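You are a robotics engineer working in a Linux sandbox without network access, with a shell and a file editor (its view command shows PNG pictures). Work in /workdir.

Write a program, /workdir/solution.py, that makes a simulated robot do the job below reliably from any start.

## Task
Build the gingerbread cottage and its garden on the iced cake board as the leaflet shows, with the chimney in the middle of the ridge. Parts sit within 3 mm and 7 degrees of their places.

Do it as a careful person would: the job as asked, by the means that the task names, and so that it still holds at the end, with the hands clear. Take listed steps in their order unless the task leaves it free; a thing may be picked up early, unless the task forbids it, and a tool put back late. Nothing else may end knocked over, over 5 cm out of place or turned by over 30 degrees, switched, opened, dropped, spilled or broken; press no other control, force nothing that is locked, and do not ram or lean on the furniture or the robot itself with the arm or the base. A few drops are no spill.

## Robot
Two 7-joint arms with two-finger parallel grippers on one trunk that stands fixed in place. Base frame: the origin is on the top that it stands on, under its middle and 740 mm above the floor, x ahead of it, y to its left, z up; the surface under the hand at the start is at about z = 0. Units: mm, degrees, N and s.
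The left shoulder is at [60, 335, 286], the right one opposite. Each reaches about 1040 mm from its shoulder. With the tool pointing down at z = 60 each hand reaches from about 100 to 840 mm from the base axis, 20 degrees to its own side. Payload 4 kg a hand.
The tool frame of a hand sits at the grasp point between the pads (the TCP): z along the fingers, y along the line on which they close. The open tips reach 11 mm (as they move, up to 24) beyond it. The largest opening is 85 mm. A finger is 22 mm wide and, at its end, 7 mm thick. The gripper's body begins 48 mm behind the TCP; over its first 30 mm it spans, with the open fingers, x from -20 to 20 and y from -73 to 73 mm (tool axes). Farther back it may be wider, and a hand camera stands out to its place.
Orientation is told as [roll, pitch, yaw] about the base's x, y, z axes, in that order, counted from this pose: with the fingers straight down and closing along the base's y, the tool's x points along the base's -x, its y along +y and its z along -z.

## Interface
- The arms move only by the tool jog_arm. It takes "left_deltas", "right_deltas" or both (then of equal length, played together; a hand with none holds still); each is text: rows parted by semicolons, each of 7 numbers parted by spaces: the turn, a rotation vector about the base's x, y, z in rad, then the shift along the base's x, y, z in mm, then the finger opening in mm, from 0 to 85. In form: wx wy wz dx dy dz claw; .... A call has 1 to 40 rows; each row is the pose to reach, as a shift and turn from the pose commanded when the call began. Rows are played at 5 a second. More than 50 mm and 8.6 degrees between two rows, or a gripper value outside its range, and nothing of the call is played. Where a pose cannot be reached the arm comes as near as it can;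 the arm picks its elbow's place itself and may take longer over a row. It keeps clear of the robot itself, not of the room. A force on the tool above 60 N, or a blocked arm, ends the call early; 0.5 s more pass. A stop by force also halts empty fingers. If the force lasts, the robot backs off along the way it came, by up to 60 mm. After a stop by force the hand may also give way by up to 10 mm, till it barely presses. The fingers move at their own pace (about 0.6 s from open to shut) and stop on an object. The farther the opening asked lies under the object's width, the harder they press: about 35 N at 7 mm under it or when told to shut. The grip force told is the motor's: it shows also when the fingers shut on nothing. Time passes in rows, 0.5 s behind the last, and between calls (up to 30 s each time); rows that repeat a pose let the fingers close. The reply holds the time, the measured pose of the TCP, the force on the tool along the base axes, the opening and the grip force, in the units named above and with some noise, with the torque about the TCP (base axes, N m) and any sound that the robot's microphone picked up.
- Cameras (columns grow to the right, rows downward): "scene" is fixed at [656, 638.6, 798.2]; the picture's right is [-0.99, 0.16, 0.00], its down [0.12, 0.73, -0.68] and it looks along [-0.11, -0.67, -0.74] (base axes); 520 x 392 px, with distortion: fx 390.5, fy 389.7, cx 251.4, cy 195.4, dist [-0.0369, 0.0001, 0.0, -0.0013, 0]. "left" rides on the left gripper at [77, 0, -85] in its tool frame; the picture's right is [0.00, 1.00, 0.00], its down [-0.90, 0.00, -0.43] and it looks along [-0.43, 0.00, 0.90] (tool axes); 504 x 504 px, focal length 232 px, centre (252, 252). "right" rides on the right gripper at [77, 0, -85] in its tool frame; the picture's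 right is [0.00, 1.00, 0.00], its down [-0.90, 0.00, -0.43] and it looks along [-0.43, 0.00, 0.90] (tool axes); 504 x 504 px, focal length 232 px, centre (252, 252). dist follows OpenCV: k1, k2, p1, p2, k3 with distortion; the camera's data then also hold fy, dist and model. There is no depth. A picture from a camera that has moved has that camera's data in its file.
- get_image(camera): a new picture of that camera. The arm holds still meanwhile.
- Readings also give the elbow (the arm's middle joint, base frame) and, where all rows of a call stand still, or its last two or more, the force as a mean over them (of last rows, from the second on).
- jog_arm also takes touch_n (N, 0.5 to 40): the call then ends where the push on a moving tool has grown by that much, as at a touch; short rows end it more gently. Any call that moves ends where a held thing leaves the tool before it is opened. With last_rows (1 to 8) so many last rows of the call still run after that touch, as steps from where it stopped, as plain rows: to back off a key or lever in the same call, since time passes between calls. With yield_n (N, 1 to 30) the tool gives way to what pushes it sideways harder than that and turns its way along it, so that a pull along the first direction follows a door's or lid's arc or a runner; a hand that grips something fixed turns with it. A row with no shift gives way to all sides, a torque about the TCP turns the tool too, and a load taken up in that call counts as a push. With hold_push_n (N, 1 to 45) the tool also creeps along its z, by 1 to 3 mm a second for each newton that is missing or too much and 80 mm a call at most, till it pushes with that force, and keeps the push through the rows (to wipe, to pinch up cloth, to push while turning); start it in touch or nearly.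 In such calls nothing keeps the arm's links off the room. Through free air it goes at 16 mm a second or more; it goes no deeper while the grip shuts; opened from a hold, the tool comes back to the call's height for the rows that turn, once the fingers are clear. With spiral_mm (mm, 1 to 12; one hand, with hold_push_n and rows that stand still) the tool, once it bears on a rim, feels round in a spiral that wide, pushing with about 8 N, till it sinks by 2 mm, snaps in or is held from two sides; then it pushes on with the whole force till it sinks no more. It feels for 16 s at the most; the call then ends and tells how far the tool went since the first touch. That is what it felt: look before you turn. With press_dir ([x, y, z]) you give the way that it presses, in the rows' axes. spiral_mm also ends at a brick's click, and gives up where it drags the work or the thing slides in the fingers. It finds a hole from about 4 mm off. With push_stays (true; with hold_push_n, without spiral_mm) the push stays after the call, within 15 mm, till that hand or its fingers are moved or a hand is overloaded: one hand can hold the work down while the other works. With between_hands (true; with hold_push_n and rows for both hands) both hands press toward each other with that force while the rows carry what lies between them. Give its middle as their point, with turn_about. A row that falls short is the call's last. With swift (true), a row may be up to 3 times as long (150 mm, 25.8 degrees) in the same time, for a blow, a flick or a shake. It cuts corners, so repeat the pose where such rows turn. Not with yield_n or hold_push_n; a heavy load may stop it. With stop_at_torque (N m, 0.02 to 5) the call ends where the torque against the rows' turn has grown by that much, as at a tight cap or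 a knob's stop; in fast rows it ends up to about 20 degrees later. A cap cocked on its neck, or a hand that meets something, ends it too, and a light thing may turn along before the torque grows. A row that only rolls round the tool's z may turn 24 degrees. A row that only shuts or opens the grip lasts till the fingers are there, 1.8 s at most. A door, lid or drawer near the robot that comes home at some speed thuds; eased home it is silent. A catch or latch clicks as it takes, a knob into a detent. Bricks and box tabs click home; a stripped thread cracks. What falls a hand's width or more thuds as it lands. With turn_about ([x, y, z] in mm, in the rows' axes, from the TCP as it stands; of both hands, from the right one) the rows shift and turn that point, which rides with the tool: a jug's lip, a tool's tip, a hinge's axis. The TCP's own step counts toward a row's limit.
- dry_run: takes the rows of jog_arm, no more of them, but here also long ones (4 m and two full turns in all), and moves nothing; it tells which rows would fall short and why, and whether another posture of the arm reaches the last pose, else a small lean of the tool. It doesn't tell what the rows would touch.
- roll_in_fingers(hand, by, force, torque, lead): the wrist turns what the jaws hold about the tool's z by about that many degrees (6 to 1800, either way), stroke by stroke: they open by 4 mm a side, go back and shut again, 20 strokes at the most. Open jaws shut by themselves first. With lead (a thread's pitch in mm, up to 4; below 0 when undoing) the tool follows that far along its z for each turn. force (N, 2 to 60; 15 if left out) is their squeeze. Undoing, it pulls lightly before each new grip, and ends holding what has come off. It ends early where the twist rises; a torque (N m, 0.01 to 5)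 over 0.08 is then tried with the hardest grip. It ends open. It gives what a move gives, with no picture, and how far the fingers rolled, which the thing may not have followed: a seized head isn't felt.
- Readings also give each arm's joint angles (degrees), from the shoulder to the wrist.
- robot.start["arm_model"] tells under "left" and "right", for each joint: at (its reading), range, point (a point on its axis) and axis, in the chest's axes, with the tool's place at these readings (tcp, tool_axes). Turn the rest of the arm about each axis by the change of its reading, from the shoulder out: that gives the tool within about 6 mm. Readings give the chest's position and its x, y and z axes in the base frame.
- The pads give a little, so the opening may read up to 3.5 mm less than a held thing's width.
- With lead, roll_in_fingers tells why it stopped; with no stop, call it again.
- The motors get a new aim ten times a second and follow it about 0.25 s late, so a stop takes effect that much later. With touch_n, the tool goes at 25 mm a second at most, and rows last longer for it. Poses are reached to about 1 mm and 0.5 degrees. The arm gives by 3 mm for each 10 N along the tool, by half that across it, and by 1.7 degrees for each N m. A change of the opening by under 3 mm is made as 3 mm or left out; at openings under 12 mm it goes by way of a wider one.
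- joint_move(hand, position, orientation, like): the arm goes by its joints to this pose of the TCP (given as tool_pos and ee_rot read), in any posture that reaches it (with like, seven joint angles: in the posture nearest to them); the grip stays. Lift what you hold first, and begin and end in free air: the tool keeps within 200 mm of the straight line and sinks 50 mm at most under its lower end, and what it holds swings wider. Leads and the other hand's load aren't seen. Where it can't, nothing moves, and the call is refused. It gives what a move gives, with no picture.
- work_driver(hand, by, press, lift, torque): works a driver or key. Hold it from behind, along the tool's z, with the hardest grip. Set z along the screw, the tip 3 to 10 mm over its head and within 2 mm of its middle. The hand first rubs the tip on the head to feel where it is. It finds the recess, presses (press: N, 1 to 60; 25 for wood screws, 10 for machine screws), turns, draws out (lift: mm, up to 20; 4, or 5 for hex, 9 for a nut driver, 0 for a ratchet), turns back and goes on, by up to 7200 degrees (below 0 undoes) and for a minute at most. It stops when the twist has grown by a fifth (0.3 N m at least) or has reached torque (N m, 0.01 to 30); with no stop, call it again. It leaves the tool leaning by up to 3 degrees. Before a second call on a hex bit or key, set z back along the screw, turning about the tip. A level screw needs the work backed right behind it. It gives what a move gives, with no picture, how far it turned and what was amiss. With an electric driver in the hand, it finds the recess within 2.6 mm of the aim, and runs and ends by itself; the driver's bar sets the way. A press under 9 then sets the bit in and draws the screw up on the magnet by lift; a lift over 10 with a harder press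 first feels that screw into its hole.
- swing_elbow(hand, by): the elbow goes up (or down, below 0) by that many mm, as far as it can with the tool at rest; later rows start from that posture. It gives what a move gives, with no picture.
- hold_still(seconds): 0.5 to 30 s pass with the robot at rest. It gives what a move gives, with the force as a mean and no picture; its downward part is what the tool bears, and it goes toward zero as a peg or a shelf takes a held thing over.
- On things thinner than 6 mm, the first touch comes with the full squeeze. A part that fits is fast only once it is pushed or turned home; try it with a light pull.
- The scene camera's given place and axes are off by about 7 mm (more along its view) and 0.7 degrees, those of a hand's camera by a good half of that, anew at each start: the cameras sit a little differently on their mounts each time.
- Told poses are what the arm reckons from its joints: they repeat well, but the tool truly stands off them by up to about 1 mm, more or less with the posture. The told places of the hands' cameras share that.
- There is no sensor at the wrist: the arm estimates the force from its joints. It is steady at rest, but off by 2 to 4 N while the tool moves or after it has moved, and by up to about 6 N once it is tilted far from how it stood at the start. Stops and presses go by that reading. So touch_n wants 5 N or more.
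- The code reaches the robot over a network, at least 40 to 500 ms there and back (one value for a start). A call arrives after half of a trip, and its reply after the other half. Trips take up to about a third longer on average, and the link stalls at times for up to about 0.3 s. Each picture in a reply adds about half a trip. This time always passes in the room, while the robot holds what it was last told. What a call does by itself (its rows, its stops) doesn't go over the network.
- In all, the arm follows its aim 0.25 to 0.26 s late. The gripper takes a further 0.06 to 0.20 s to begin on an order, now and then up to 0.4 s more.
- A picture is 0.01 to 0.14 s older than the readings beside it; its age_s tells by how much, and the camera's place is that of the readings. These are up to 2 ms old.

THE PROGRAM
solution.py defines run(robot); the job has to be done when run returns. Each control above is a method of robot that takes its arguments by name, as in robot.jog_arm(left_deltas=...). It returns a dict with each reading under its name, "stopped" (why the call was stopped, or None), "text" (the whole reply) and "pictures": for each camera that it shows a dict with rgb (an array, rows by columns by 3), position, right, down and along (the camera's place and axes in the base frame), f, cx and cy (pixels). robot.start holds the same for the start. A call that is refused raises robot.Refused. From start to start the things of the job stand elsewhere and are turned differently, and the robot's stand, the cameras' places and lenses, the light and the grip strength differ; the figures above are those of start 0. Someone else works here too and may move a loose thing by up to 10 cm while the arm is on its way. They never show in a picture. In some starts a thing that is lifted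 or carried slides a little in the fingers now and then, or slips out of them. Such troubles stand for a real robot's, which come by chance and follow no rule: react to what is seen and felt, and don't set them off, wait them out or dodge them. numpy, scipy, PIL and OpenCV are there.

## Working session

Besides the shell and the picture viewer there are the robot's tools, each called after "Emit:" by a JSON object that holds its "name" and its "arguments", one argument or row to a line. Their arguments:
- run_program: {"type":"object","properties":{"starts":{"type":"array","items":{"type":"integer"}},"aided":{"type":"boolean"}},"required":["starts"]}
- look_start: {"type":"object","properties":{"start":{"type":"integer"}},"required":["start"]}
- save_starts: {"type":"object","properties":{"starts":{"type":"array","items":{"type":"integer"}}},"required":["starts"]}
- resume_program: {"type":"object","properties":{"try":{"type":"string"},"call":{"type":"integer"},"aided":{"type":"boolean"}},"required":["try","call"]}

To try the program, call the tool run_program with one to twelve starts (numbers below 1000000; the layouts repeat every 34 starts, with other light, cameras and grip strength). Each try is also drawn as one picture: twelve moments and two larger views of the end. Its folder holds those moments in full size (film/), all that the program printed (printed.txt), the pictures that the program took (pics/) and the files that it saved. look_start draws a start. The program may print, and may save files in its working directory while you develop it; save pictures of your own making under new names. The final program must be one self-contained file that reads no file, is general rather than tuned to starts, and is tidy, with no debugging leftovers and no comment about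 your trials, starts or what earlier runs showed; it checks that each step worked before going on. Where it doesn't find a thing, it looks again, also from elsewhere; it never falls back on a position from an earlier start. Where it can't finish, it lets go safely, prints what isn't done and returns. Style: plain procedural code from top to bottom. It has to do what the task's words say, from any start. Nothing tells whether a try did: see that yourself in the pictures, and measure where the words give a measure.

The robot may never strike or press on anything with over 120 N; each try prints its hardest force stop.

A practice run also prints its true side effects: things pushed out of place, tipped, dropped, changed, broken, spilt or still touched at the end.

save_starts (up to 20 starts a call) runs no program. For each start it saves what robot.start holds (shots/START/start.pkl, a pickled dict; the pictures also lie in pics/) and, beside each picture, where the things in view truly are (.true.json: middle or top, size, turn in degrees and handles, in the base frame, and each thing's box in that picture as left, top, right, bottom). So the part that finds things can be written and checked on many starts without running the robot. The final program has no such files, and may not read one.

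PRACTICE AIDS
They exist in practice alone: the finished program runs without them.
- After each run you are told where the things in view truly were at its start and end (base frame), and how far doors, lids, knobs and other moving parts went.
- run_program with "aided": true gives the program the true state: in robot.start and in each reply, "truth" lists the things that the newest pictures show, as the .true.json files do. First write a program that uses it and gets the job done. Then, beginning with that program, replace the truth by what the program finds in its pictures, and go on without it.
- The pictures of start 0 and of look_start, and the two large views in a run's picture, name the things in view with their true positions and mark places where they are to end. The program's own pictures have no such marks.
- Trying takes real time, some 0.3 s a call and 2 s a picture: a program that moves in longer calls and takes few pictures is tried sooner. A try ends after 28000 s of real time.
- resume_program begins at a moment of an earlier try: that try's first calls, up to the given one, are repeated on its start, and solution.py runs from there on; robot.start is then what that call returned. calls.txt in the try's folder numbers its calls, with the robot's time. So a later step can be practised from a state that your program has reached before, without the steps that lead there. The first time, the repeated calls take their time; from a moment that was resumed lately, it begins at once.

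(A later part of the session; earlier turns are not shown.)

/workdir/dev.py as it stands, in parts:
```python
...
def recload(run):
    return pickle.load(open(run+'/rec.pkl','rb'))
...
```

View /workdir/tmp/a.png

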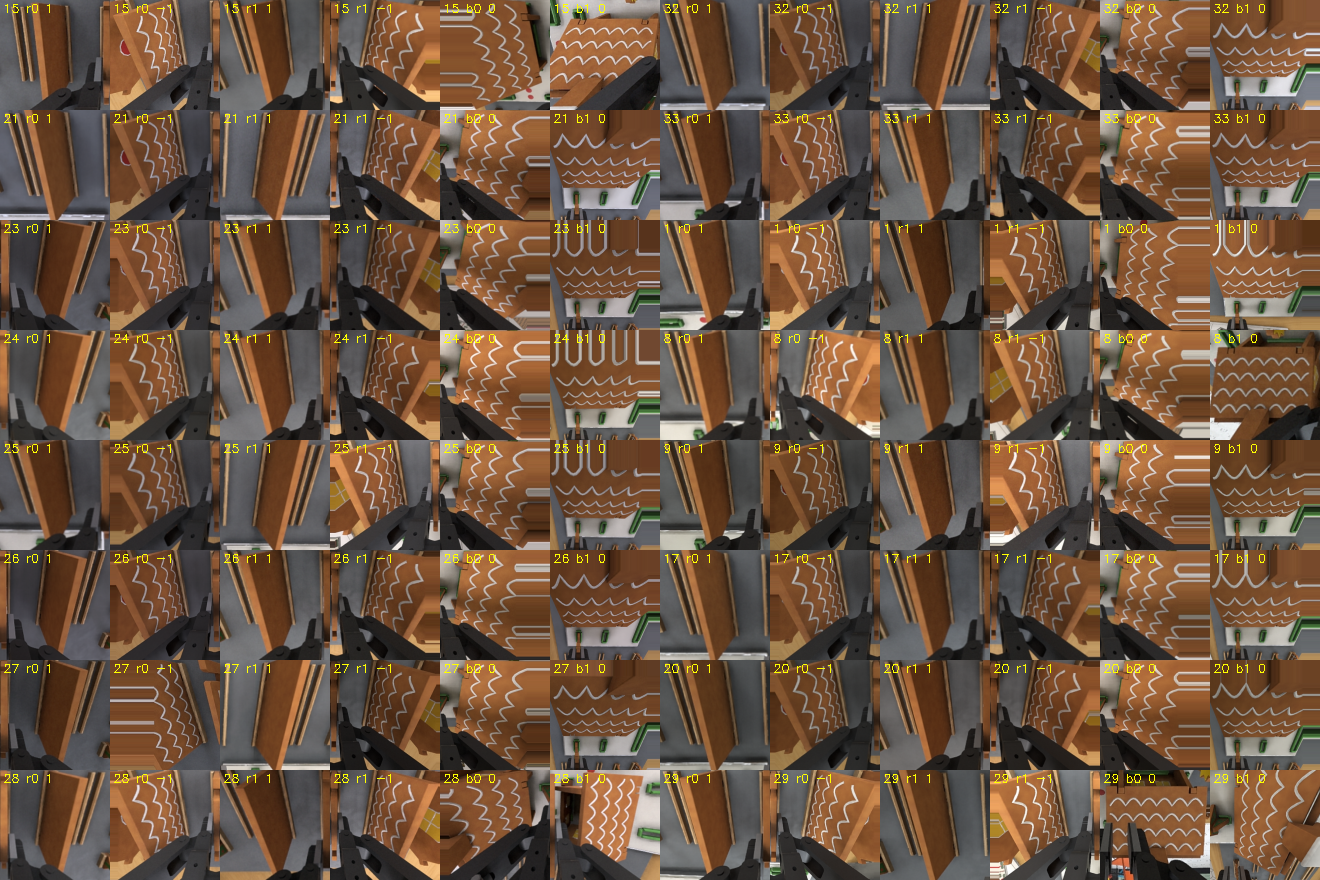

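Emit:
{"name": "run_program", "arguments": {
  "starts": [34,35,39,41,42,47,49,50,52,56,63,64],
  "aided": true
}}

```text
start 34: the program ran to its end; ended at 790 s after 388 calls; force stops 0; side effects: none; picture: runs/019_start34/film.png
truly, at the start (base frame, mm): iced cake board middle [546.0, 35.0, 20.0], turned -93.0 degrees; gingerbread side wall middle [509.0, -204.0, 38.0], turned 91.0 degrees; gingerbread side wall middle [502.0, 286.0, 38.0], turned 91.0 degrees; gingerbread door gable middle [379.0, -206.0, 66.0], turned 91.0 degrees; gingerbread window gable middle [372.0, 284.0, 66.0], turned 91.0 degrees; gingerbread roof slab middle [444.0, -205.0, 53.0], turned 91.0 degrees; gingerbread roof slab middle [437.0, 285.0, 53.0], turned 91.0 degrees; gingerbread lower tree half middle [568.0, 257.0, 42.0], turned 91.0 degrees; gingerbread upper tree half middle [566.0, 352.0, 52.0], turned 91.0 degrees; gingerbread tall sunflower middle [576.0, -303.0, 56.0], turned 91.0 degrees; gingerbread short sunflower middle [575.0, -233.0, 41.0], turned 91.0 degrees; gingerbread short sunflower middle [574.0, -163.0, 41.0], turned 91.0 degrees; gingerbread cat middle [640.0, -277.0, 36.0], turned 91.0 degrees; gingerbread fence middle [639.0, -182.0, 25.0], turned 91.0 degrees; gingerbread fence middle [633.0, 268.0, 25.0], turned 91.0 degrees; gingerbread chimney middle [674.0, 322.0, 29.0], turned -75.0 degrees
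truly, at the end (base frame, mm): iced cake board middle [546.0, 35.0, 20.0], turned -93.0 degrees; gingerbread side wall middle [594.0, 72.0, 52.0], turned 177.0 degrees; gingerbread door gable middle [547.0, 35.0, 80.0], turned 87.0 degrees; gingerbread window gable middle [635.0, 30.0, 80.0], turned -93.0 degrees; gingerbread roof slab middle [594.0, 66.0, 108.0], turned 177.0 degrees; gingerbread roof slab middle [590.0, -1.0, 108.0], turned -3.0 degrees; gingerbread lower tree half middle [600.0, -77.0, 56.0], turned 87.0 degrees; gingerbread upper tree half middle [601.0, -77.0, 66.0], turned 177.0 degrees; gingerbread tall sunflower middle [633.0, 143.0, 70.0], turned -93.0 degrees; gingerbread short sunflower middle [552.0, 147.0, 55.0], turned -93.0 degrees; gingerbread short sunflower middle [510.0, -75.0, 55.0], turned 86.0 degrees; gingerbread cat middle [499.0, 85.0, 50.0], turned -93.0 degrees; gingerbread fence middle [453.0, 124.0, 39.0], turned 87.0 degrees; gingerbread fence middle [444.0, -45.0, 39.0], turned 87.0 degrees; gingerbread chimney middle [592.0, 32.0, 155.0], turned 87.0 degrees; sponge middle [365.0, 705.0, 156.0]

start 35: the program ran to its end; ended at 736 s after 358 calls; force stops 0; side effects: none; picture: runs/019_start35/film.png
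truly, at the start (base frame, mm): iced cake board middle [494.0, -87.0, 20.0], turned 2.0 degrees; gingerbread side wall middle [509.0, -306.0, 38.0], turned 91.0 degrees; gingerbread side wall middle [501.0, 184.0, 38.0], turned 91.0 degrees; gingerbread door gable middle [379.0, -308.0, 66.0], turned 91.0 degrees; gingerbread window gable middle [371.0, 182.0, 66.0], turned 91.0 degrees; gingerbread roof slab middle [444.0, -307.0, 53.0], turned 91.0 degrees; gingerbread roof slab middle [436.0, 183.0, 53.0], turned 91.0 degrees; gingerbread lower tree half middle [567.0, 155.0, 42.0], turned 91.0 degrees; gingerbread upper tree half middle [565.0, 250.0, 52.0], turned 91.0 degrees; gingerbread tall sunflower middle [575.0, -405.0, 56.0], turned 91.0 degrees; gingerbread short sunflower middle [574.0, -335.0, 41.0], turned 91.0 degrees; gingerbread short sunflower middle [573.0, -265.0, 41.0], turned 91.0 degrees; gingerbread cat middle [640.0, -379.0, 36.0], turned 91.0 degrees; gingerbread fence middle [638.0, -284.0, 25.0], turned 91.0 degrees; gingerbread fence middle [631.0, 166.0, 25.0], turned 91.0 degrees; gingerbread chimney middle [502.0, 75.0, 29.0], turned -156.0 degrees
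truly, at the end (base frame, mm): iced cake board middle [494.0, -87.0, 20.0], turned 2.0 degrees; gingerbread side wall middle [532.0, -41.0, 52.0], turned 92.0 degrees; gingerbread side wall middle [452.0, -43.0, 52.0], turned 92.0 degrees; gingerbread door gable middle [494.0, -86.0, 80.0], turned 2.0 degrees; gingerbread window gable middle [491.0, 2.0, 80.0], turned 2.0 degrees; gingerbread roof slab middle [526.0, -40.0, 108.0], turned 92.0 degrees; gingerbread roof slab middle [458.0, -43.0, 108.0], turned -88.0 degrees; gingerbread lower tree half middle [600.0, -23.0, 56.0], turned -178.0 degrees; gingerbread upper tree half middle [600.0, -23.0, 66.0], turned -88.0 degrees; gingerbread tall sunflower middle [380.0, -10.0, 70.0], turned -178.0 degrees; gingerbread short sunflower middle [383.0, -91.0, 55.0], turned 2.0 degrees; gingerbread short sunflower middle [608.0, -113.0, 55.0], turned 1.0 degrees; gingerbread fence middle [413.0, -188.0, 39.0], turned 2.0 degrees; gingerbread fence middle [583.0, -181.0, 39.0], turned 2.0 degrees; gingerbread chimney middle [492.0, -41.0, 155.0], turned -178.0 degrees; sponge middle [365.0, 605.0, 156.0]

start 39: the program ran to its end; ended at 785 s after 369 calls; force stops 0; side effects: none; picture: runs/019_start39/film.png
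truly, at the start (base frame, mm): iced cake board middle [549.0, -3.0, 20.0], turned -170.0 degrees; gingerbread side wall middle [505.0, -250.0, 38.0], turned 90.0 degrees; gingerbread side wall middle [505.0, 240.0, 38.0], turned 90.0 degrees; gingerbread door gable middle [375.0, -250.0, 66.0], turned 90.0 degrees; gingerbread window gable middle [375.0, 240.0, 66.0], turned 90.0 degrees; gingerbread roof slab middle [440.0, -250.0, 53.0], turned 90.0 degrees; gingerbread roof slab middle [440.0, 240.0, 53.0], turned 90.0 degrees; gingerbread lower tree half middle [570.0, 210.0, 42.0], turned 90.0 degrees; gingerbread upper tree half middle [570.0, 305.0, 52.0], turned 90.0 degrees; gingerbread tall sunflower middle [570.0, -350.0, 56.0], turned 90.0 degrees; gingerbread short sunflower middle [570.0, -280.0, 41.0], turned 90.0 degrees; gingerbread short sunflower middle [570.0, -210.0, 41.0], turned 90.0 degrees; gingerbread cat middle [635.0, -325.0, 36.0], turned 90.0 degrees; gingerbread fence middle [635.0, -230.0, 25.0], turned 90.0 degrees; gingerbread fence middle [635.0, 220.0, 25.0], turned 90.0 degrees; gingerbread chimney middle [662.0, 393.0, 29.0], turned 83.0 degrees
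truly, at the end (base frame, mm): iced cake board middle [549.0, -3.0, 20.0], turned -170.0 degrees; gingerbread side wall middle [517.0, -54.0, 52.0], turned -81.0 degrees; gingerbread side wall middle [596.0, -40.0, 52.0], turned 99.0 degrees; gingerbread door gable middle [549.0, -4.0, 80.0], turned 10.0 degrees; gingerbread window gable middle [563.0, -90.0, 80.0], turned 10.0 degrees; gingerbread roof slab middle [523.0, -53.0, 108.0], turned -81.0 degrees; gingerbread roof slab middle [590.0, -41.0, 108.0], turned 99.0 degrees; gingerbread lower tree half middle [453.0, -81.0, 56.0], turned 10.0 degrees; gingerbread upper tree half middle [454.0, -81.0, 66.0], turned 100.0 degrees; gingerbread tall sunflower middle [674.0, -64.0, 70.0], turned -170.0 degrees; gingerbread short sunflower middle [659.0, 16.0, 55.0], turned -170.0 degrees; gingerbread short sunflower middle [434.0, 7.0, 55.0], turned -170.0 degrees; gingerbread cat middle [588.0, 54.0, 50.0], turned -170.0 degrees; gingerbread fence middle [449.0, 79.0, 39.0], turned 10.0 degrees; gingerbread fence middle [617.0, 108.0, 39.0], turned -170.0 degrees; gingerbread chimney middle [556.0, -48.0, 155.0], turned -171.0 degrees

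start 41: the program ran to its end; ended at 776 s after 388 calls; force stops 0; side effects: none; picture: runs/019_start41/film.png
truly, at the start (base frame, mm): iced cake board middle [496.0, 35.0, 20.0], turned 90.0 degrees; gingerbread side wall middle [501.0, -210.0, 38.0], turned 90.0 degrees; gingerbread side wall middle [501.0, 280.0, 38.0], turned 90.0 degrees; gingerbread door gable middle [371.0, -210.0, 66.0], turned 90.0 degrees; gingerbread window gable middle [371.0, 280.0, 66.0], turned 90.0 degrees; gingerbread roof slab middle [436.0, -210.0, 53.0], turned 90.0 degrees; gingerbread roof slab middle [436.0, 280.0, 53.0], turned 90.0 degrees; gingerbread lower tree half middle [566.0, 250.0, 42.0], turned 90.0 degrees; gingerbread upper tree half middle [566.0, 345.0, 52.0], turned 90.0 degrees; gingerbread tall sunflower middle [566.0, -310.0, 56.0], turned 90.0 degrees; gingerbread short sunflower middle [566.0, -240.0, 41.0], turned 90.0 degrees; gingerbread short sunflower middle [566.0, -170.0, 41.0], turned 90.0 degrees; gingerbread cat middle [631.0, -285.0, 36.0], turned 90.0 degrees; gingerbread fence middle [631.0, -190.0, 25.0], turned 90.0 degrees; gingerbread fence middle [631.0, 260.0, 25.0], turned 90.0 degrees; gingerbread chimney middle [704.0, 84.0, 16.0], turned 40.0 degrees
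truly, at the end (base frame, mm): iced cake board middle [496.0, 35.0, 20.0], turned 90.0 degrees; gingerbread side wall middle [450.0, 75.0, 52.0], turned 0.0 degrees; gingerbread side wall middle [451.0, -5.0, 52.0], turned -179.0 degrees; gingerbread door gable middle [495.0, 35.0, 80.0], turned 91.0 degrees; gingerbread window gable middle [407.0, 35.0, 80.0], turned 91.0 degrees; gingerbread roof slab middle [450.0, 69.0, 108.0], turned 180.0 degrees; gingerbread roof slab middle [453.0, 1.0, 108.0], turned 0.0 degrees; gingerbread lower tree half middle [436.0, 143.0, 56.0], turned -90.0 degrees; gingerbread upper tree half middle [436.0, 143.0, 66.0], turned 180.0 degrees; gingerbread tall sunflower middle [416.0, -77.0, 70.0], turned -90.0 degrees; gingerbread short sunflower middle [496.0, -77.0, 55.0], turned 90.0 degrees; gingerbread short sunflower middle [525.0, 148.0, 55.0], turned -90.0 degrees; gingerbread cat middle [546.0, -13.0, 50.0], turned 90.0 degrees; gingerbread fence middle [594.0, -50.0, 39.0], turned 90.0 degrees; gingerbread fence middle [593.0, 120.0, 39.0], turned 90.0 degrees; gingerbread chimney middle [452.0, 35.0, 155.0], turned -90.0 degrees

start 42: the program ran to its end; ended at 894 s after 371 calls; force stops 0; side effects: none; picture: runs/019_start42/film.png
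truly, at the start (base frame, mm): iced cake board middle [456.0, 21.0, 20.0], turned 44.0 degrees; gingerbread side wall middle [282.0, -151.0, 38.0], turned 44.0 degrees; gingerbread side wall middle [637.0, 186.0, 38.0], turned 44.0 degrees; gingerbread door gable middle [192.0, -57.0, 66.0], turned 44.0 degrees; gingerbread window gable middle [548.0, 281.0, 66.0], turned 44.0 degrees; gingerbread roof slab middle [237.0, -104.0, 53.0], turned 44.0 degrees; gingerbread roof slab middle [592.0, 233.0, 53.0], turned 44.0 degrees; gingerbread lower tree half middle [660.0, 118.0, 42.0], turned 44.0 degrees; gingerbread upper tree half middle [729.0, 184.0, 52.0], turned 44.0 degrees; gingerbread tall sunflower middle [254.0, -267.0, 56.0], turned 44.0 degrees; gingerbread short sunflower middle [305.0, -219.0, 41.0], turned 44.0 degrees; gingerbread short sunflower middle [356.0, -171.0, 41.0], turned 44.0 degrees; gingerbread cat middle [317.0, -297.0, 36.0], turned 44.0 degrees; gingerbread fence middle [386.0, -232.0, 25.0], turned 44.0 degrees; gingerbread fence middle [712.0, 78.0, 25.0], turned 44.0 degrees; gingerbread chimney middle [498.0, 338.0, 16.0], turned 139.0 degrees
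truly, at the end (base frame, mm): iced cake board middle [456.0, 21.0, 20.0], turned 44.0 degrees; gingerbread side wall middle [454.0, 81.0, 52.0], turned 134.0 degrees; gingerbread side wall middle [396.0, 26.0, 52.0], turned -46.0 degrees; gingerbread door gable middle [455.0, 22.0, 80.0], turned 44.0 degrees; gingerbread window gable middle [395.0, 85.0, 80.0], turned 44.0 degrees; gingerbread roof slab middle [450.0, 76.0, 108.0], turned 134.0 degrees; gingerbread roof slab middle [400.0, 30.0, 108.0], turned -46.0 degrees; gingerbread lower tree half middle [493.0, 138.0, 56.0], turned 44.0 degrees; gingerbread upper tree half middle [493.0, 138.0, 66.0], turned 134.0 degrees; gingerbread tall sunflower middle [320.0, 2.0, 70.0], turned -137.0 degrees; gingerbread short sunflower middle [558.0, 77.0, 55.0], turned 44.0 degrees; gingerbread short sunflower middle [375.0, -56.0, 55.0], turned 43.0 degrees; gingerbread cat middle [455.0, -48.0, 50.0], turned 44.0 degrees; gingerbread fence middle [462.0, -109.0, 39.0], turned 44.0 degrees; gingerbread fence middle [586.0, 8.0, 39.0], turned 44.0 degrees; gingerbread chimney middle [425.0, 53.0, 155.0], turned -136.0 degrees

start 47: the program ran to its end; ended at 789 s after 363 calls; force stops 0; side effects: none; picture: runs/019_start47/film.png
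truly, at the start (base frame, mm): iced cake board middle [455.0, -8.0, 20.0], turned 92.0 degrees; gingerbread side wall middle [467.0, -252.0, 38.0], turned 92.0 degrees; gingerbread side wall middle [452.0, 237.0, 38.0], turned 92.0 degrees; gingerbread door gable middle [337.0, -256.0, 66.0], turned 92.0 degrees; gingerbread window gable middle [322.0, 234.0, 66.0], turned 92.0 degrees; gingerbread roof slab middle [402.0, -254.0, 53.0], turned 92.0 degrees; gingerbread roof slab middle [387.0, 235.0, 53.0], turned 92.0 degrees; gingerbread lower tree half middle [518.0, 209.0, 42.0], turned 92.0 degrees; gingerbread upper tree half middle [515.0, 304.0, 52.0], turned 92.0 degrees; gingerbread tall sunflower middle [535.0, -350.0, 56.0], turned 92.0 degrees; gingerbread short sunflower middle [533.0, -280.0, 41.0], turned 92.0 degrees; gingerbread short sunflower middle [531.0, -211.0, 41.0], turned 92.0 degrees; gingerbread cat middle [599.0, -324.0, 36.0], turned 92.0 degrees; gingerbread fence middle [596.0, -229.0, 25.0], turned 92.0 degrees; gingerbread fence middle [583.0, 221.0, 25.0], turned 92.0 degrees; gingerbread chimney middle [653.0, 322.0, 16.0], turned 139.0 degrees
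truly, at the end (base frame, mm): iced cake board middle [455.0, -8.0, 20.0], turned 92.0 degrees; gingerbread side wall middle [409.0, 31.0, 52.0], turned -178.0 degrees; gingerbread side wall middle [411.0, -49.0, 52.0], turned -178.0 degrees; gingerbread door gable middle [455.0, -8.0, 80.0], turned 92.0 degrees; gingerbread window gable middle [366.0, -10.0, 80.0], turned 91.0 degrees; gingerbread roof slab middle [409.0, 25.0, 108.0], turned -178.0 degrees; gingerbread roof slab middle [412.0, -43.0, 108.0], turned 2.0 degrees; gingerbread lower tree half middle [392.0, 99.0, 56.0], turned -88.0 degrees; gingerbread upper tree half middle [392.0, 99.0, 66.0], turned -179.0 degrees; gingerbread tall sunflower middle [378.0, -122.0, 70.0], turned -89.0 degrees; gingerbread short sunflower middle [458.0, -119.0, 55.0], turned 91.0 degrees; gingerbread short sunflower middle [481.0, 106.0, 55.0], turned 92.0 degrees; gingerbread cat middle [506.0, -54.0, 50.0], turned 91.0 degrees; gingerbread fence middle [555.0, -90.0, 39.0], turned 91.0 degrees; gingerbread fence middle [550.0, 80.0, 39.0], turned 91.0 degrees; gingerbread chimney middle [411.0, -9.0, 155.0], turned 92.0 degrees

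start 49: the program ran to its end; ended at 778 s after 358 calls; force stops 0; side effects: none; picture: runs/019_start49/film.png
truly, at the start (base frame, mm): iced cake board middle [548.0, 124.0, 20.0], turned -171.0 degrees; gingerbread side wall middle [517.0, -138.0, 38.0], turned 92.0 degrees; gingerbread side wall middle [502.0, 351.0, 38.0], turned 92.0 degrees; gingerbread door gable middle [387.0, -142.0, 66.0], turned 92.0 degrees; gingerbread window gable middle [373.0, 347.0, 66.0], turned 92.0 degrees; gingerbread roof slab middle [452.0, -140.0, 53.0], turned 92.0 degrees; gingerbread roof slab middle [438.0, 349.0, 53.0], turned 92.0 degrees; gingerbread lower tree half middle [568.0, 323.0, 42.0], turned 92.0 degrees; gingerbread upper tree half middle [565.0, 418.0, 52.0], turned 92.0 degrees; gingerbread tall sunflower middle [585.0, -236.0, 56.0], turned 92.0 degrees; gingerbread short sunflower middle [583.0, -167.0, 41.0], turned 92.0 degrees; gingerbread short sunflower middle [581.0, -97.0, 41.0], turned 92.0 degrees; gingerbread cat middle [650.0, -210.0, 36.0], turned 92.0 degrees; gingerbread fence middle [647.0, -115.0, 25.0], turned 92.0 degrees; gingerbread fence middle [633.0, 335.0, 25.0], turned 92.0 degrees; gingerbread chimney middle [708.0, 342.0, 16.0], turned -139.0 degrees
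truly, at the end (base frame, mm): iced cake board middle [548.0, 124.0, 20.0], turned -171.0 degrees; gingerbread side wall middle [517.0, 72.0, 52.0], turned 99.0 degrees; gingerbread side wall middle [596.0, 85.0, 52.0], turned 99.0 degrees; gingerbread door gable middle [550.0, 122.0, 80.0], turned -171.0 degrees; gingerbread window gable middle [564.0, 36.0, 80.0], turned -171.0 degrees; gingerbread roof slab middle [523.0, 73.0, 108.0], turned -81.0 degrees; gingerbread roof slab middle [590.0, 84.0, 108.0], turned 99.0 degrees; gingerbread lower tree half middle [452.0, 46.0, 56.0], turned 9.0 degrees; gingerbread upper tree half middle [452.0, 46.0, 66.0], turned 100.0 degrees; gingerbread tall sunflower middle [672.0, 63.0, 70.0], turned -170.0 degrees; gingerbread short sunflower middle [433.0, 136.0, 55.0], turned 10.0 degrees; gingerbread short sunflower middle [659.0, 142.0, 55.0], turned 9.0 degrees; gingerbread cat middle [558.0, -139.0, 13.0], turned 92.0 degrees; gingerbread fence middle [647.0, -115.0, 25.0], turned 92.0 degrees; gingerbread fence middle [633.0, 335.0, 25.0], turned 92.0 degrees; gingerbread chimney middle [557.0, 78.0, 155.0], turned -171.0 degrees
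Stopped: the cat is not in its place. Not in place: cat, fence, fence.

start 50: the program ran to its end; ended at 380 s after 192 calls; force stops 0; side effects: none; picture: runs/019_start50/film.png
truly, at the start (base frame, mm): iced cake board middle [508.0, -24.0, 20.0], turned 10.0 degrees; gingerbread side wall middle [511.0, -259.0, 38.0], turned 90.0 degrees; gingerbread side wall middle [512.0, 231.0, 38.0], turned 90.0 degrees; gingerbread door gable middle [381.0, -259.0, 66.0], turned 90.0 degrees; gingerbread window gable middle [382.0, 231.0, 66.0], turned 90.0 degrees; gingerbread roof slab middle [446.0, -259.0, 53.0], turned 90.0 degrees; gingerbread roof slab middle [447.0, 231.0, 53.0], turned 90.0 degrees; gingerbread lower tree half middle [577.0, 201.0, 42.0], turned 90.0 degrees; gingerbread upper tree half middle [577.0, 296.0, 52.0], turned 90.0 degrees; gingerbread tall sunflower middle [576.0, -359.0, 56.0], turned 90.0 degrees; gingerbread short sunflower middle [576.0, -289.0, 41.0], turned 90.0 degrees; gingerbread short sunflower middle [576.0, -219.0, 41.0], turned 90.0 degrees; gingerbread cat middle [641.0, -334.0, 36.0], turned 90.0 degrees; gingerbread fence middle [641.0, -239.0, 25.0], turned 90.0 degrees; gingerbread fence middle [642.0, 211.0, 25.0], turned 90.0 degrees; gingerbread chimney middle [686.0, 454.0, 16.0], turned -98.0 degrees
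truly, at the end (base frame, mm): iced cake board middle [508.0, -24.0, 20.0], turned 10.0 degrees; gingerbread side wall middle [540.0, 27.0, 52.0], turned 100.0 degrees; gingerbread side wall middle [461.0, 13.0, 52.0], turned 100.0 degrees; gingerbread door gable middle [509.0, -23.0, 80.0], turned 10.0 degrees; gingerbread window gable middle [493.0, 63.0, 80.0], turned 10.0 degrees; gingerbread roof slab middle [534.0, 26.0, 108.0], turned 100.0 degrees; gingerbread roof slab middle [467.0, 14.0, 108.0], turned -79.0 degrees; gingerbread lower tree half middle [577.0, 201.0, 42.0], turned 90.0 degrees; gingerbread upper tree half middle [577.0, 296.0, 52.0], turned 90.0 degrees; gingerbread tall sunflower middle [576.0, -359.0, 56.0], turned 90.0 degrees; gingerbread short sunflower middle [576.0, -289.0, 41.0], turned 90.0 degrees; gingerbread short sunflower middle [576.0, -219.0, 41.0], turned 90.0 degrees; gingerbread cat middle [641.0, -334.0, 36.0], turned 90.0 degrees; gingerbread fence middle [641.0, -239.0, 25.0], turned 90.0 degrees; gingerbread fence middle [642.0, 211.0, 25.0], turned 90.0 degrees; gingerbread chimney middle [528.0, 431.0, 12.0], turned 116.0 degrees
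Stopped: the chimney is not in its place. Not in place: chimney, lower tree half, upper tree half, tall sunflower, short sunflower, short sunflower, cat, fence, fence.

start 52: the program ran to its end; ended at 709 s after 340 calls; force stops 0; side effects: none; picture: runs/019_start52/film.png
truly, at the start (base frame, mm): iced cake board middle [548.0, -28.0, 20.0], turned -2.0 degrees; gingerbread side wall middle [527.0, -286.0, 38.0], turned 91.0 degrees; gingerbread side wall middle [521.0, 204.0, 38.0], turned 91.0 degrees; gingerbread door gable middle [397.0, -287.0, 66.0], turned 91.0 degrees; gingerbread window gable middle [391.0, 203.0, 66.0], turned 91.0 degrees; gingerbread roof slab middle [462.0, -286.0, 53.0], turned 91.0 degrees; gingerbread roof slab middle [456.0, 204.0, 53.0], turned 91.0 degrees; gingerbread lower tree half middle [586.0, 175.0, 42.0], turned 91.0 degrees; gingerbread upper tree half middle [585.0, 270.0, 52.0], turned 91.0 degrees; gingerbread tall sunflower middle [594.0, -385.0, 56.0], turned 91.0 degrees; gingerbread short sunflower middle [593.0, -315.0, 41.0], turned 91.0 degrees; gingerbread short sunflower middle [592.0, -245.0, 41.0], turned 91.0 degrees; gingerbread cat middle [658.0, -359.0, 36.0], turned 91.0 degrees; gingerbread fence middle [657.0, -264.0, 25.0], turned 91.0 degrees; gingerbread fence middle [651.0, 186.0, 25.0], turned 91.0 degrees; gingerbread chimney middle [680.0, 337.0, 29.0], turned -122.0 degrees
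truly, at the end (base frame, mm): iced cake board middle [548.0, -28.0, 20.0], turned -2.0 degrees; gingerbread side wall middle [590.0, 16.0, 52.0], turned 88.0 degrees; gingerbread side wall middle [510.0, 18.0, 52.0], turned 88.0 degrees; gingerbread door gable middle [548.0, -27.0, 80.0], turned -2.0 degrees; gingerbread window gable middle [551.0, 61.0, 80.0], turned 178.0 degrees; gingerbread roof slab middle [584.0, 17.0, 108.0], turned 88.0 degrees; gingerbread roof slab middle [516.0, 18.0, 108.0], turned -92.0 degrees; gingerbread lower tree half middle [658.0, 29.0, 56.0], turned -1.0 degrees; gingerbread upper tree half middle [658.0, 29.0, 66.0], turned 88.0 degrees; gingerbread tall sunflower middle [439.0, 54.0, 70.0], turned -2.0 degrees; gingerbread short sunflower middle [437.0, -26.0, 55.0], turned 178.0 degrees; gingerbread short sunflower middle [659.0, -61.0, 55.0], turned 179.0 degrees; gingerbread cat middle [499.0, -77.0, 50.0], turned -2.0 degrees; gingerbread fence middle [461.0, -124.0, 39.0], turned 179.0 degrees; gingerbread fence middle [630.0, -128.0, 39.0], turned 179.0 degrees; gingerbread chimney middle [550.0, 17.0, 155.0], turned 178.0 degrees

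start 56: the program ran to its end; ended at 690 s after 351 calls; force stops 0; side effects: none; picture: runs/019_start56/film.png
truly, at the start (base frame, mm): iced cake board middle [526.0, -16.0, 20.0], turned -165.0 degrees; gingerbread side wall middle [509.0, -252.0, 38.0], turned 89.0 degrees; gingerbread side wall middle [515.0, 238.0, 38.0], turned 89.0 degrees; gingerbread door gable middle [379.0, -250.0, 66.0], turned 89.0 degrees; gingerbread window gable middle [385.0, 240.0, 66.0], turned 89.0 degrees; gingerbread roof slab middle [444.0, -251.0, 53.0], turned 89.0 degrees; gingerbread roof slab middle [450.0, 239.0, 53.0], turned 89.0 degrees; gingerbread lower tree half middle [580.0, 207.0, 42.0], turned 89.0 degrees; gingerbread upper tree half middle [581.0, 302.0, 52.0], turned 89.0 degrees; gingerbread tall sunflower middle [573.0, -353.0, 56.0], turned 89.0 degrees; gingerbread short sunflower middle [574.0, -283.0, 41.0], turned 89.0 degrees; gingerbread short sunflower middle [575.0, -213.0, 41.0], turned 89.0 degrees; gingerbread cat middle [638.0, -328.0, 36.0], turned 89.0 degrees; gingerbread fence middle [639.0, -233.0, 25.0], turned 89.0 degrees; gingerbread fence middle [645.0, 217.0, 25.0], turned 89.0 degrees; gingerbread chimney middle [619.0, 387.0, 29.0], turned -45.0 degrees
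truly, at the end (base frame, mm): iced cake board middle [526.0, -16.0, 20.0], turned -165.0 degrees; gingerbread side wall middle [499.0, -70.0, 52.0], turned -75.0 degrees; gingerbread side wall middle [577.0, -49.0, 52.0], turned 105.0 degrees; gingerbread door gable middle [526.0, -16.0, 80.0], turned 15.0 degrees; gingerbread window gable middle [549.0, -102.0, 80.0], turned -165.0 degrees; gingerbread roof slab middle [505.0, -68.0, 108.0], turned -75.0 degrees; gingerbread roof slab middle [571.0, -50.0, 108.0], turned 105.0 degrees; gingerbread lower tree half middle [437.0, -102.0, 56.0], turned 15.0 degrees; gingerbread upper tree half middle [437.0, -102.0, 66.0], turned 105.0 degrees; gingerbread tall sunflower middle [655.0, -64.0, 70.0], turned -165.0 degrees; gingerbread short sunflower middle [635.0, 13.0, 55.0], turned -165.0 degrees; gingerbread short sunflower middle [410.0, -16.0, 55.0], turned -165.0 degrees; gingerbread cat middle [560.0, 45.0, 50.0], turned -165.0 degrees; gingerbread fence middle [583.0, 101.0, 39.0], turned -165.0 degrees; gingerbread fence middle [419.0, 57.0, 39.0], turned 15.0 degrees; gingerbread chimney middle [538.0, -59.0, 155.0], turned 15.0 degrees

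start 63: the program ran to its end; ended at 802 s after 389 calls; force stops 0; side effects: none; picture: runs/019_start63/film.png
truly, at the start (base frame, mm): iced cake board middle [495.0, -16.0, 20.0], turned -49.0 degrees; gingerbread side wall middle [278.0, -157.0, 38.0], turned 46.0 degrees; gingerbread side wall middle [620.0, 193.0, 38.0], turned 46.0 degrees; gingerbread door gable middle [185.0, -67.0, 66.0], turned 46.0 degrees; gingerbread window gable middle [527.0, 284.0, 66.0], turned 46.0 degrees; gingerbread roof slab middle [231.0, -112.0, 53.0], turned 46.0 degrees; gingerbread roof slab middle [574.0, 239.0, 53.0], turned 46.0 degrees; gingerbread lower tree half middle [646.0, 126.0, 42.0], turned 46.0 degrees; gingerbread upper tree half middle [712.0, 194.0, 52.0], turned 46.0 degrees; gingerbread tall sunflower middle [255.0, -274.0, 56.0], turned 46.0 degrees; gingerbread short sunflower middle [303.0, -224.0, 41.0], turned 46.0 degrees; gingerbread short sunflower middle [352.0, -174.0, 41.0], turned 46.0 degrees; gingerbread cat middle [318.0, -302.0, 36.0], turned 46.0 degrees; gingerbread fence middle [385.0, -234.0, 25.0], turned 46.0 degrees; gingerbread fence middle [699.0, 88.0, 25.0], turned 46.0 degrees; gingerbread chimney middle [641.0, 80.0, 29.0], turned 46.0 degrees
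truly, at the end (base frame, mm): iced cake board middle [495.0, -16.0, 20.0], turned -49.0 degrees; gingerbread side wall middle [555.0, -16.0, 52.0], turned -138.0 degrees; gingerbread side wall middle [502.0, 44.0, 52.0], turned -138.0 degrees; gingerbread door gable middle [496.0, -16.0, 80.0], turned 132.0 degrees; gingerbread window gable middle [562.0, 42.0, 80.0], turned -48.0 degrees; gingerbread roof slab middle [507.0, 39.0, 108.0], turned -138.0 degrees; gingerbread roof slab middle [551.0, -13.0, 108.0], turned 42.0 degrees; gingerbread lower tree half middle [612.0, -57.0, 56.0], turned -48.0 degrees; gingerbread upper tree half middle [612.0, -56.0, 66.0], turned 42.0 degrees; gingerbread tall sunflower middle [480.0, 122.0, 70.0], turned 132.0 degrees; gingerbread short sunflower middle [547.0, -119.0, 55.0], turned -49.0 degrees; gingerbread short sunflower middle [421.0, 68.0, 55.0], turned 132.0 degrees; gingerbread fence middle [365.0, -17.0, 39.0], turned -48.0 degrees; gingerbread fence middle [478.0, -144.0, 39.0], turned 132.0 degrees; gingerbread chimney middle [529.0, 13.0, 155.0], turned -48.0 degrees; gingerbread cottage leaflet middle [325.0, 330.0, 133.0], turned 49.0 degrees

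start 64: the program ran to its end; ended at 987 s after 401 calls; force stops 0; side effects: none; picture: runs/019_start64/film.png
truly, at the start (base frame, mm): iced cake board middle [493.0, -57.0, 20.0], turned 90.0 degrees; gingerbread side wall middle [498.0, -302.0, 38.0], turned 90.0 degrees; gingerbread side wall middle [498.0, 188.0, 38.0], turned 90.0 degrees; gingerbread door gable middle [368.0, -302.0, 66.0], turned 90.0 degrees; gingerbread window gable middle [368.0, 188.0, 66.0], turned 90.0 degrees; gingerbread roof slab middle [433.0, -302.0, 53.0], turned 90.0 degrees; gingerbread roof slab middle [433.0, 188.0, 53.0], turned 90.0 degrees; gingerbread lower tree half middle [563.0, 158.0, 42.0], turned 90.0 degrees; gingerbread upper tree half middle [563.0, 253.0, 52.0], turned 90.0 degrees; gingerbread tall sunflower middle [563.0, -402.0, 56.0], turned 90.0 degrees; gingerbread short sunflower middle [563.0, -332.0, 41.0], turned 90.0 degrees; gingerbread short sunflower middle [563.0, -262.0, 41.0], turned 90.0 degrees; gingerbread cat middle [628.0, -377.0, 36.0], turned 90.0 degrees; gingerbread fence middle [628.0, -282.0, 25.0], turned 90.0 degrees; gingerbread fence middle [628.0, 168.0, 25.0], turned 90.0 degrees; gingerbread chimney middle [708.0, 155.0, 15.0], turned 1.0 degrees
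truly, at the end (base frame, mm): iced cake board middle [493.0, -57.0, 20.0], turned 90.0 degrees; gingerbread side wall middle [449.0, -18.0, 52.0], turned 0.0 degrees; gingerbread side wall middle [448.0, -98.0, 52.0], turned 180.0 degrees; gingerbread door gable middle [492.0, -58.0, 80.0], turned 90.0 degrees; gingerbread window gable middle [405.0, -58.0, 80.0], turned 90.0 degrees; gingerbread roof slab middle [448.0, -24.0, 108.0], turned 180.0 degrees; gingerbread roof slab middle [449.0, -92.0, 108.0], turned 0.0 degrees; gingerbread lower tree half middle [434.0, 51.0, 56.0], turned -90.0 degrees; gingerbread upper tree half middle [434.0, 50.0, 66.0], turned -180.0 degrees; gingerbread tall sunflower middle [413.0, -169.0, 70.0], turned -90.0 degrees; gingerbread short sunflower middle [493.0, -169.0, 55.0], turned 90.0 degrees; gingerbread short sunflower middle [523.0, 55.0, 55.0], turned 90.0 degrees; gingerbread cat middle [543.0, -105.0, 50.0], turned 90.0 degrees; gingerbread fence middle [591.0, -142.0, 39.0], turned 90.0 degrees; gingerbread fence middle [591.0, 28.0, 39.0], turned 90.0 degrees; gingerbread chimney middle [449.0, -58.0, 155.0], turned 90.0 degrees
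```

```bash
cd /workdir && python3 check.py runs/019_start* | cut -c1-200; echo; grep -A60 "PLAN cat" runs/019_start49/log.txt | cut -c1-200 | sed 's/  */ /g' | head -70
```

```text
runs/019_start34 OK  | worst 1.4 mm (chimney), yaw 1, tilt 0 385 END real 1063
runs/019_start35 OK  | worst 1.5 mm (cat), yaw 1, tilt 0 355 END real 1016
runs/019_start39 OK  | worst 1.9 mm (tall sunflower), yaw 1, tilt 0 366 END real 1079
runs/019_start41 OK  | worst 2.0 mm (roof slab), yaw 1, tilt 1 385 END real 1055
runs/019_start42 OK  | worst 1.7 mm (fence), yaw 1, tilt 0 368 END real 1180
runs/019_start47 OK  | worst 1.4 mm (lower tree half), yaw 1, tilt 0 360 END real 1048
runs/019_start49 BAD cat: 323.3mm yaw 83 tilt 90; fence: 103.2mm yaw 83 tilt 0; fence: 224.5mm yaw 83 tilt 0  | worst 323.3 mm (cat), yaw 83, tilt 90 355 END real 1059
runs/019_start50 BAD chimney: 435.6mm yaw -74 tilt 88; lower tree half: 150.3mm yaw 80 tilt 0; upper tree half: 244.1mm yaw -10 tilt 0; tall sunflower: 438.9mm yaw 80 tilt 0; short sunflower: 250.6mm 
runs/019_start52 OK  | worst 2.1 mm (short sunflower), yaw 1, tilt 0 337 END real 946
runs/019_start56 OK  | worst 1.1 mm (roof slab), yaw 0, tilt 0 348 END real 931
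runs/019_start63 OK  | worst 2.3 mm (upper tree half), yaw 1, tilt 0 386 END real 1174
runs/019_start64 OK  | worst 1.6 mm (roof slab), yaw 0, tilt 0 398 END real 1274

319 PLAN cat None t 695.2 real 952
319 PLAN cat ('right', 'rack', 'tilt 0 w 26 cost 12') t 695.2 real 958
321 fit 189 v 92 rack m 0.98 [-0.67 -0.09 -0.41 0.06 0.01 0.08] 
321 fit 190 v 92 cat m 0.84 [-0. 0.07 -0. 0.03 -0.04 -0.14] true-est [-0.5 -0.9 1.3] yaw 0 tilt 0
321 SCAN cat gain 2.2 [ 0. -1. -1.]
330 squeeze True 24.8 25.9 2.4
331 fit 191 v 93 rack m 0.93 [ 0.65 0.26 -0.1 -0.1 0.17 -0.09] 
332 TAKE True
334 fit 192 v 94 rack m 0.98 [-0.37 -0.44 -0.33 0.04 -0.06 0.06] 
334 fit 193 v 94 cat m 0.67 [-0.12 0. -0.36 -0.91 0.16 0.08] true-est [ 0.5 -0.5 -0.3] yaw 0 tilt 0
334 watch True slid [-0.77 -0.01 0.36 -0.16 0.91 -0.09] off [-0.86 0.41 19.11 0.15 0.85 -0.24] aside 0.0 true-est [ 0.5 -0.5 -0.3] yaw 0 tilt 0 F 2.3
334 HOVER True
337 fit 194 v 95 rack m 1.00 [ 0.04 0.01 -0.47 0.05 -0.06 -0.02] 
337 fit 195 v 95 cat m 0.76 [-0.14 0.17 -0.07 1.45 0. -0.05] true-est [ 0.3 -0.7 0.5] yaw -0 tilt 1
337 SCAN cat gain 4.3 [-6. 8. -3.]
337 fit 196 v 95 cat m 0.74 [-0.23 -0.1 -0.04 0.99 0.14 -0.07] true-est [-0.2 -7.6 8.8] yaw -0 tilt 1
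337 watch True slid [ 1.39 8.72 -7.45 2.7 -1.52 0.07] off [ 2.55 8.21 -7.28 2.9 -2.28 0.47] aside 0.0 true-est [-0.2 -7.6 8.8] yaw -0 tilt 1 F 2.6
338 LOWER False
340 fit 197 v 96 rack m 0.94 [-0.41 -0.4 -1.29 -0.12 0.06 0.08] 
340 fit 198 v 96 cat m 0.61 [-0.05 -0.09 0.01 0.14 0. -0.04] true-est [-0.8 -7.1 8.6] yaw -0 tilt 4
340 watch True slid [ 1.6 8.76 -7.45 2.69 -1.66 0.11] off [-0.19 -0.09 17.81 -0.24 -0.09 -0.44] aside 0.0 true-est [-0.8 -7.1 8.6] yaw -0 tilt 4 F 2.4
340 HOVER True
343 fit 199 v 97 rack m 0.99 [ 0.19 0.33 -0.48 0.01 -0.05 -0.06] 
343 fit 200 v 97 cat m 0.76 [-0.11 0.36 -0.15 0.78 -0.01 -0.11] true-est [ 0.2 -7.7 9. ] yaw -0 tilt 2
343 watch True slid [ 1.99 8.88 -7.26 2.71 -2.44 0.2 ] off [ 0. -0.71 1.84 -0.23 -0.74 0.21] aside 0.0 true-est [ 0.2 -7.7 9. ] yaw -0 tilt 2 F 2.9
343 LOWER True
345 PUT True
345 PLAN cat ('left', 'board', 'tilt 0 w 26 cost 11') t 743.7 real 1029
347 swing right like [-69. 26. -67. 94. 24. 76. 89.] got [ 2. 1. 3. -2. 1. -0. 1.] 
349 fit 201 v 98 rack m 0.88 [ 1.21 -0.19 -0.3 0.01 -0.09 0.06] 
349 fit 202 v 98 cat m 0.13 [-0.34 0. -0.01 0.28 -0.02 -0.03] true-est [ -0.9 -39.7 -22.2] yaw 0 tilt 90
349 SCAN cat gain 14.2 [ -1. -10. -6.]
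349 fit 203 v 98 cat m 0.38 [ 0.39 -0.48 -0.25 0.62 0.07 -0.08] true-est [ 1.3 -39.1 -11.7] yaw 0 tilt 90
351 fit 204 v 99 rack m 0.82 [ 0.1 0.11 -0.26 0. -0.12 0. ] 
351 fit 205 v 99 cat m 0.10 [-0.01 -0.16 -0. 0.11 -0.01 0.06] true-est [ -1.4 -39.5 -22.5] yaw 0 tilt 90
351 SCAN cat gain 20.9 [ -1. -10. -1.]
351 fit 206 v 99 cat m 0.42 [ 0.01 -0.18 -0.1 0.4 -0.17 -0.02] true-est [ -0.1 -39.2 -12.1] yaw 0 tilt 90
353 fit 207 v 100 rack m 0.79 [ 0.12 -0.05 -0.14 0.06 -0.07 -0.04] 
353 fit 208 v 100 cat m 0.11 [-0.76 -0.04 0.01 0.04 -0.02 -0. ] true-est [ -0.4 -39.6 -22.3] yaw 0 tilt 90
353 SCAN cat gain 19.8 [ -1. -10. -0.]
353 fit 209 v 100 cat m 0.35 [ 0.14 -0.36 -0.23 0.87 0.04 0.02] true-est [ 0.4 -39.1 -11.4] yaw 0 tilt 90
353 TAKE False
355 swing left like [-69. 26. -66. 94. 24. 76. 89.] got [ 2. 1. 3. -2. 0. -0. 1.] 
355 END real 1059
```

```bash
cd /workdir && grep -B8 -A60 "PLAN chimney" runs/019_start50/log.txt | cut -c1-200 | sed 's/  */ /g' | head -70
```

```text
162 fit 92 v 46 rack m 0.95 [-0.37 0.93 -0.18 0.01 0.08 -0.02] 
162 fit 93 v 46 chimney m 0.59 [ 0.02 -0.47 -0.04 0.01 -0.05 -1.55] true-est [-0.5 0.9 -0.4] yaw 1 tilt 88
162 spot yes [686.96 454.27 15.56] true-est [-0.5 0.9 -0.4] yaw 1 tilt 88
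164 fit 94 v 47 rack m 0.00 [0. 0. 0. 0. 0. 0.] 
164 SEARCH [501.58 106.84] 1
164 fit 95 v 47 rack m 0.02 [-0.73 -0.98 -0.12 -0.05 -0. 0.25] 
164 fit 96 v 47 chimney m 0.97 [-0.25 0.21 -0.42 -0.02 -0.17 -1.72] true-est [-0.8 0.4 -0.7] yaw 6 tilt 88
164 spot yes [686.49 454.69 15.18] true-est [-0.8 0.4 -0.7] yaw 6 tilt 88
164 PLAN chimney None t 324.9 real 437
164 PLAN chimney ('left', 'rack', 'tilt 90 w 24 cost 45') t 324.9 real 443
166 fit 97 v 48 rack m 0.00 [ 0. -0. 0. -0. 0. 0.] 
166 SEARCH [501.58 106.84] 1
166 fit 98 v 48 rack m 0.01 [ 0.15 1.07 -0.02 -0.02 0.01 0.35] 
166 fit 99 v 48 chimney m 0.99 [-0.09 0.02 -0.48 0.11 -0.2 -1.97] true-est [-0.9 0.5 -0.7] yaw 6 tilt 88
166 spot yes [686.62 454.65 15.12] true-est [-0.9 0.5 -0.7] yaw 6 tilt 88
179 squeeze True 22.2 24.1 4.4
181 TAKE True
182 STOPPED jog_arm stopped in row 13 (left hand): the held thing left the tool; the commanded pose is now the measured one [1.3, 0.6, -0.1] [-1.5, 0.6, 1.6]
182 LOWGRIP 0.1 21.5
182 HOVER False
183 PUT False
185 fit 100 v 50 board m 0.00 [0. 0. 0. 0. 0. 0.] 
185 SEARCH [601.62 95.29] -9
185 fit 101 v 50 board m 0.04 [ 2.97 2.83 -0.02 -0.01 0.03 -0.75] 
185 fit 102 v 50 rack m 0.96 [-0.27 -0. -0.19 0.01 0.06 -0.03] 
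185 fit 103 v 50 chimney m 0.77 [-0.23 -0.56 -0.08 -0.07 -0.05 -3.81] true-est [ 0.8 0.5 -1.1] yaw -0 tilt 88
185 fit 104 v 50 chimney m 0.77 [ 0.52 -1.37 -0.13 -0.05 -0.05 -3.76] true-est [ 0.7 0.6 -1.1] yaw -0 tilt 88
185 spot yes [529.35 430.87 11.47] true-est [ 0.7 0.6 -1.1] yaw -0 tilt 88
187 fit 105 v 51 rack m 0.00 [-0. 0. 0. -0. 0. 0.] 
187 SEARCH [501.31 62.84] 26
187 fit 106 v 51 rack m 0.00 [-0.03 2.23 0.03 0.01 -0.01 0.86] 
187 fit 107 v 51 chimney m 0.92 [-0.03 0.12 -0.3 -0.35 0.18 -4.26] true-est [-0.1 0.7 -0.8] yaw 0 tilt 88
187 spot yes [528.72 431.44 11.3 ] true-est [-0.1 0.7 -0.8] yaw 0 tilt 88
187 PLAN chimney None t 366.5 real 496
187 PLAN chimney None t 366.5 real 504
189 swing left like [-69. 26. -67. 94. 24. 76. 89.] got [ 2. 1. 3. -2. 0. -1. 2.] 
189 END real 514
```

```bash
cd /workdir && grep -l "left the tool" runs/*/log.txt; sed -n '175,186p' runs/019_start50/calls.txt | cut -c1-200; python3 - <<'E'
import sys;sys.path.insert(0,'/workdir')
from dev import *
import numpy as np,cv2
R=recload('runs/019_start50')
for c,n,r in R['calls']:
    if 176<=c<=183: print(c,n,r['t'],r['left_tool_pos'],r['left_ee_rot'],r['left_finger_gap'],r['left_grasp_force'],r.get('heard'))
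for c,T in R['truth']:
    if 165<=c<=187: print(c,[(t['centre'],t['yaw'],t['tilt']) for t in T if 'chim' in t['name']])
R2=recload('runs/019_start49')
im=[R['views'][i]['view']['rgb'] for i in (49,50,51)]+[R2['views'][i]['view']['rgb'] for i in (94,95,97)]
cv2.imwrite('tmp/a.png',np.vstack([np.hstack(im[:3]),np.hstack(im[3:])])[...,::-1])
E
```

```text
runs/019_start50/log.txt
175 347.6 s jog_arm
176 348.7 s jog_arm
177 349.9 s jog_arm
178 351.0 s jog_arm
179 352.2 s jog_arm
180 352.2 s get_image
181 353.9 s jog_arm
182 356.8 s jog_arm
183 357.9 s jog_arm
184 361.8 s jog_arm
185 361.8 s get_image
186 366.5 s jog_arm
176 jog_arm 348.7 [687.7, 464.3, 35.4] [0.1, -2.0, 81.9] 30.7 0.0 None
177 jog_arm 349.9 [687.7, 464.3, 35.4] [0.1, -2.0, 81.9] 24.1 1.9 None
178 jog_arm 351.0 [687.7, 464.2, 35.4] [0.1, -2.0, 81.9] 30.7 0.0 None
179 jog_arm 352.2 [687.7, 464.2, 35.4] [0.1, -2.0, 81.9] 24.1 4.4 NoneTraceback (most recent call last):
  File "<stdin>", line 6, in <module>
KeyError: 't'
```

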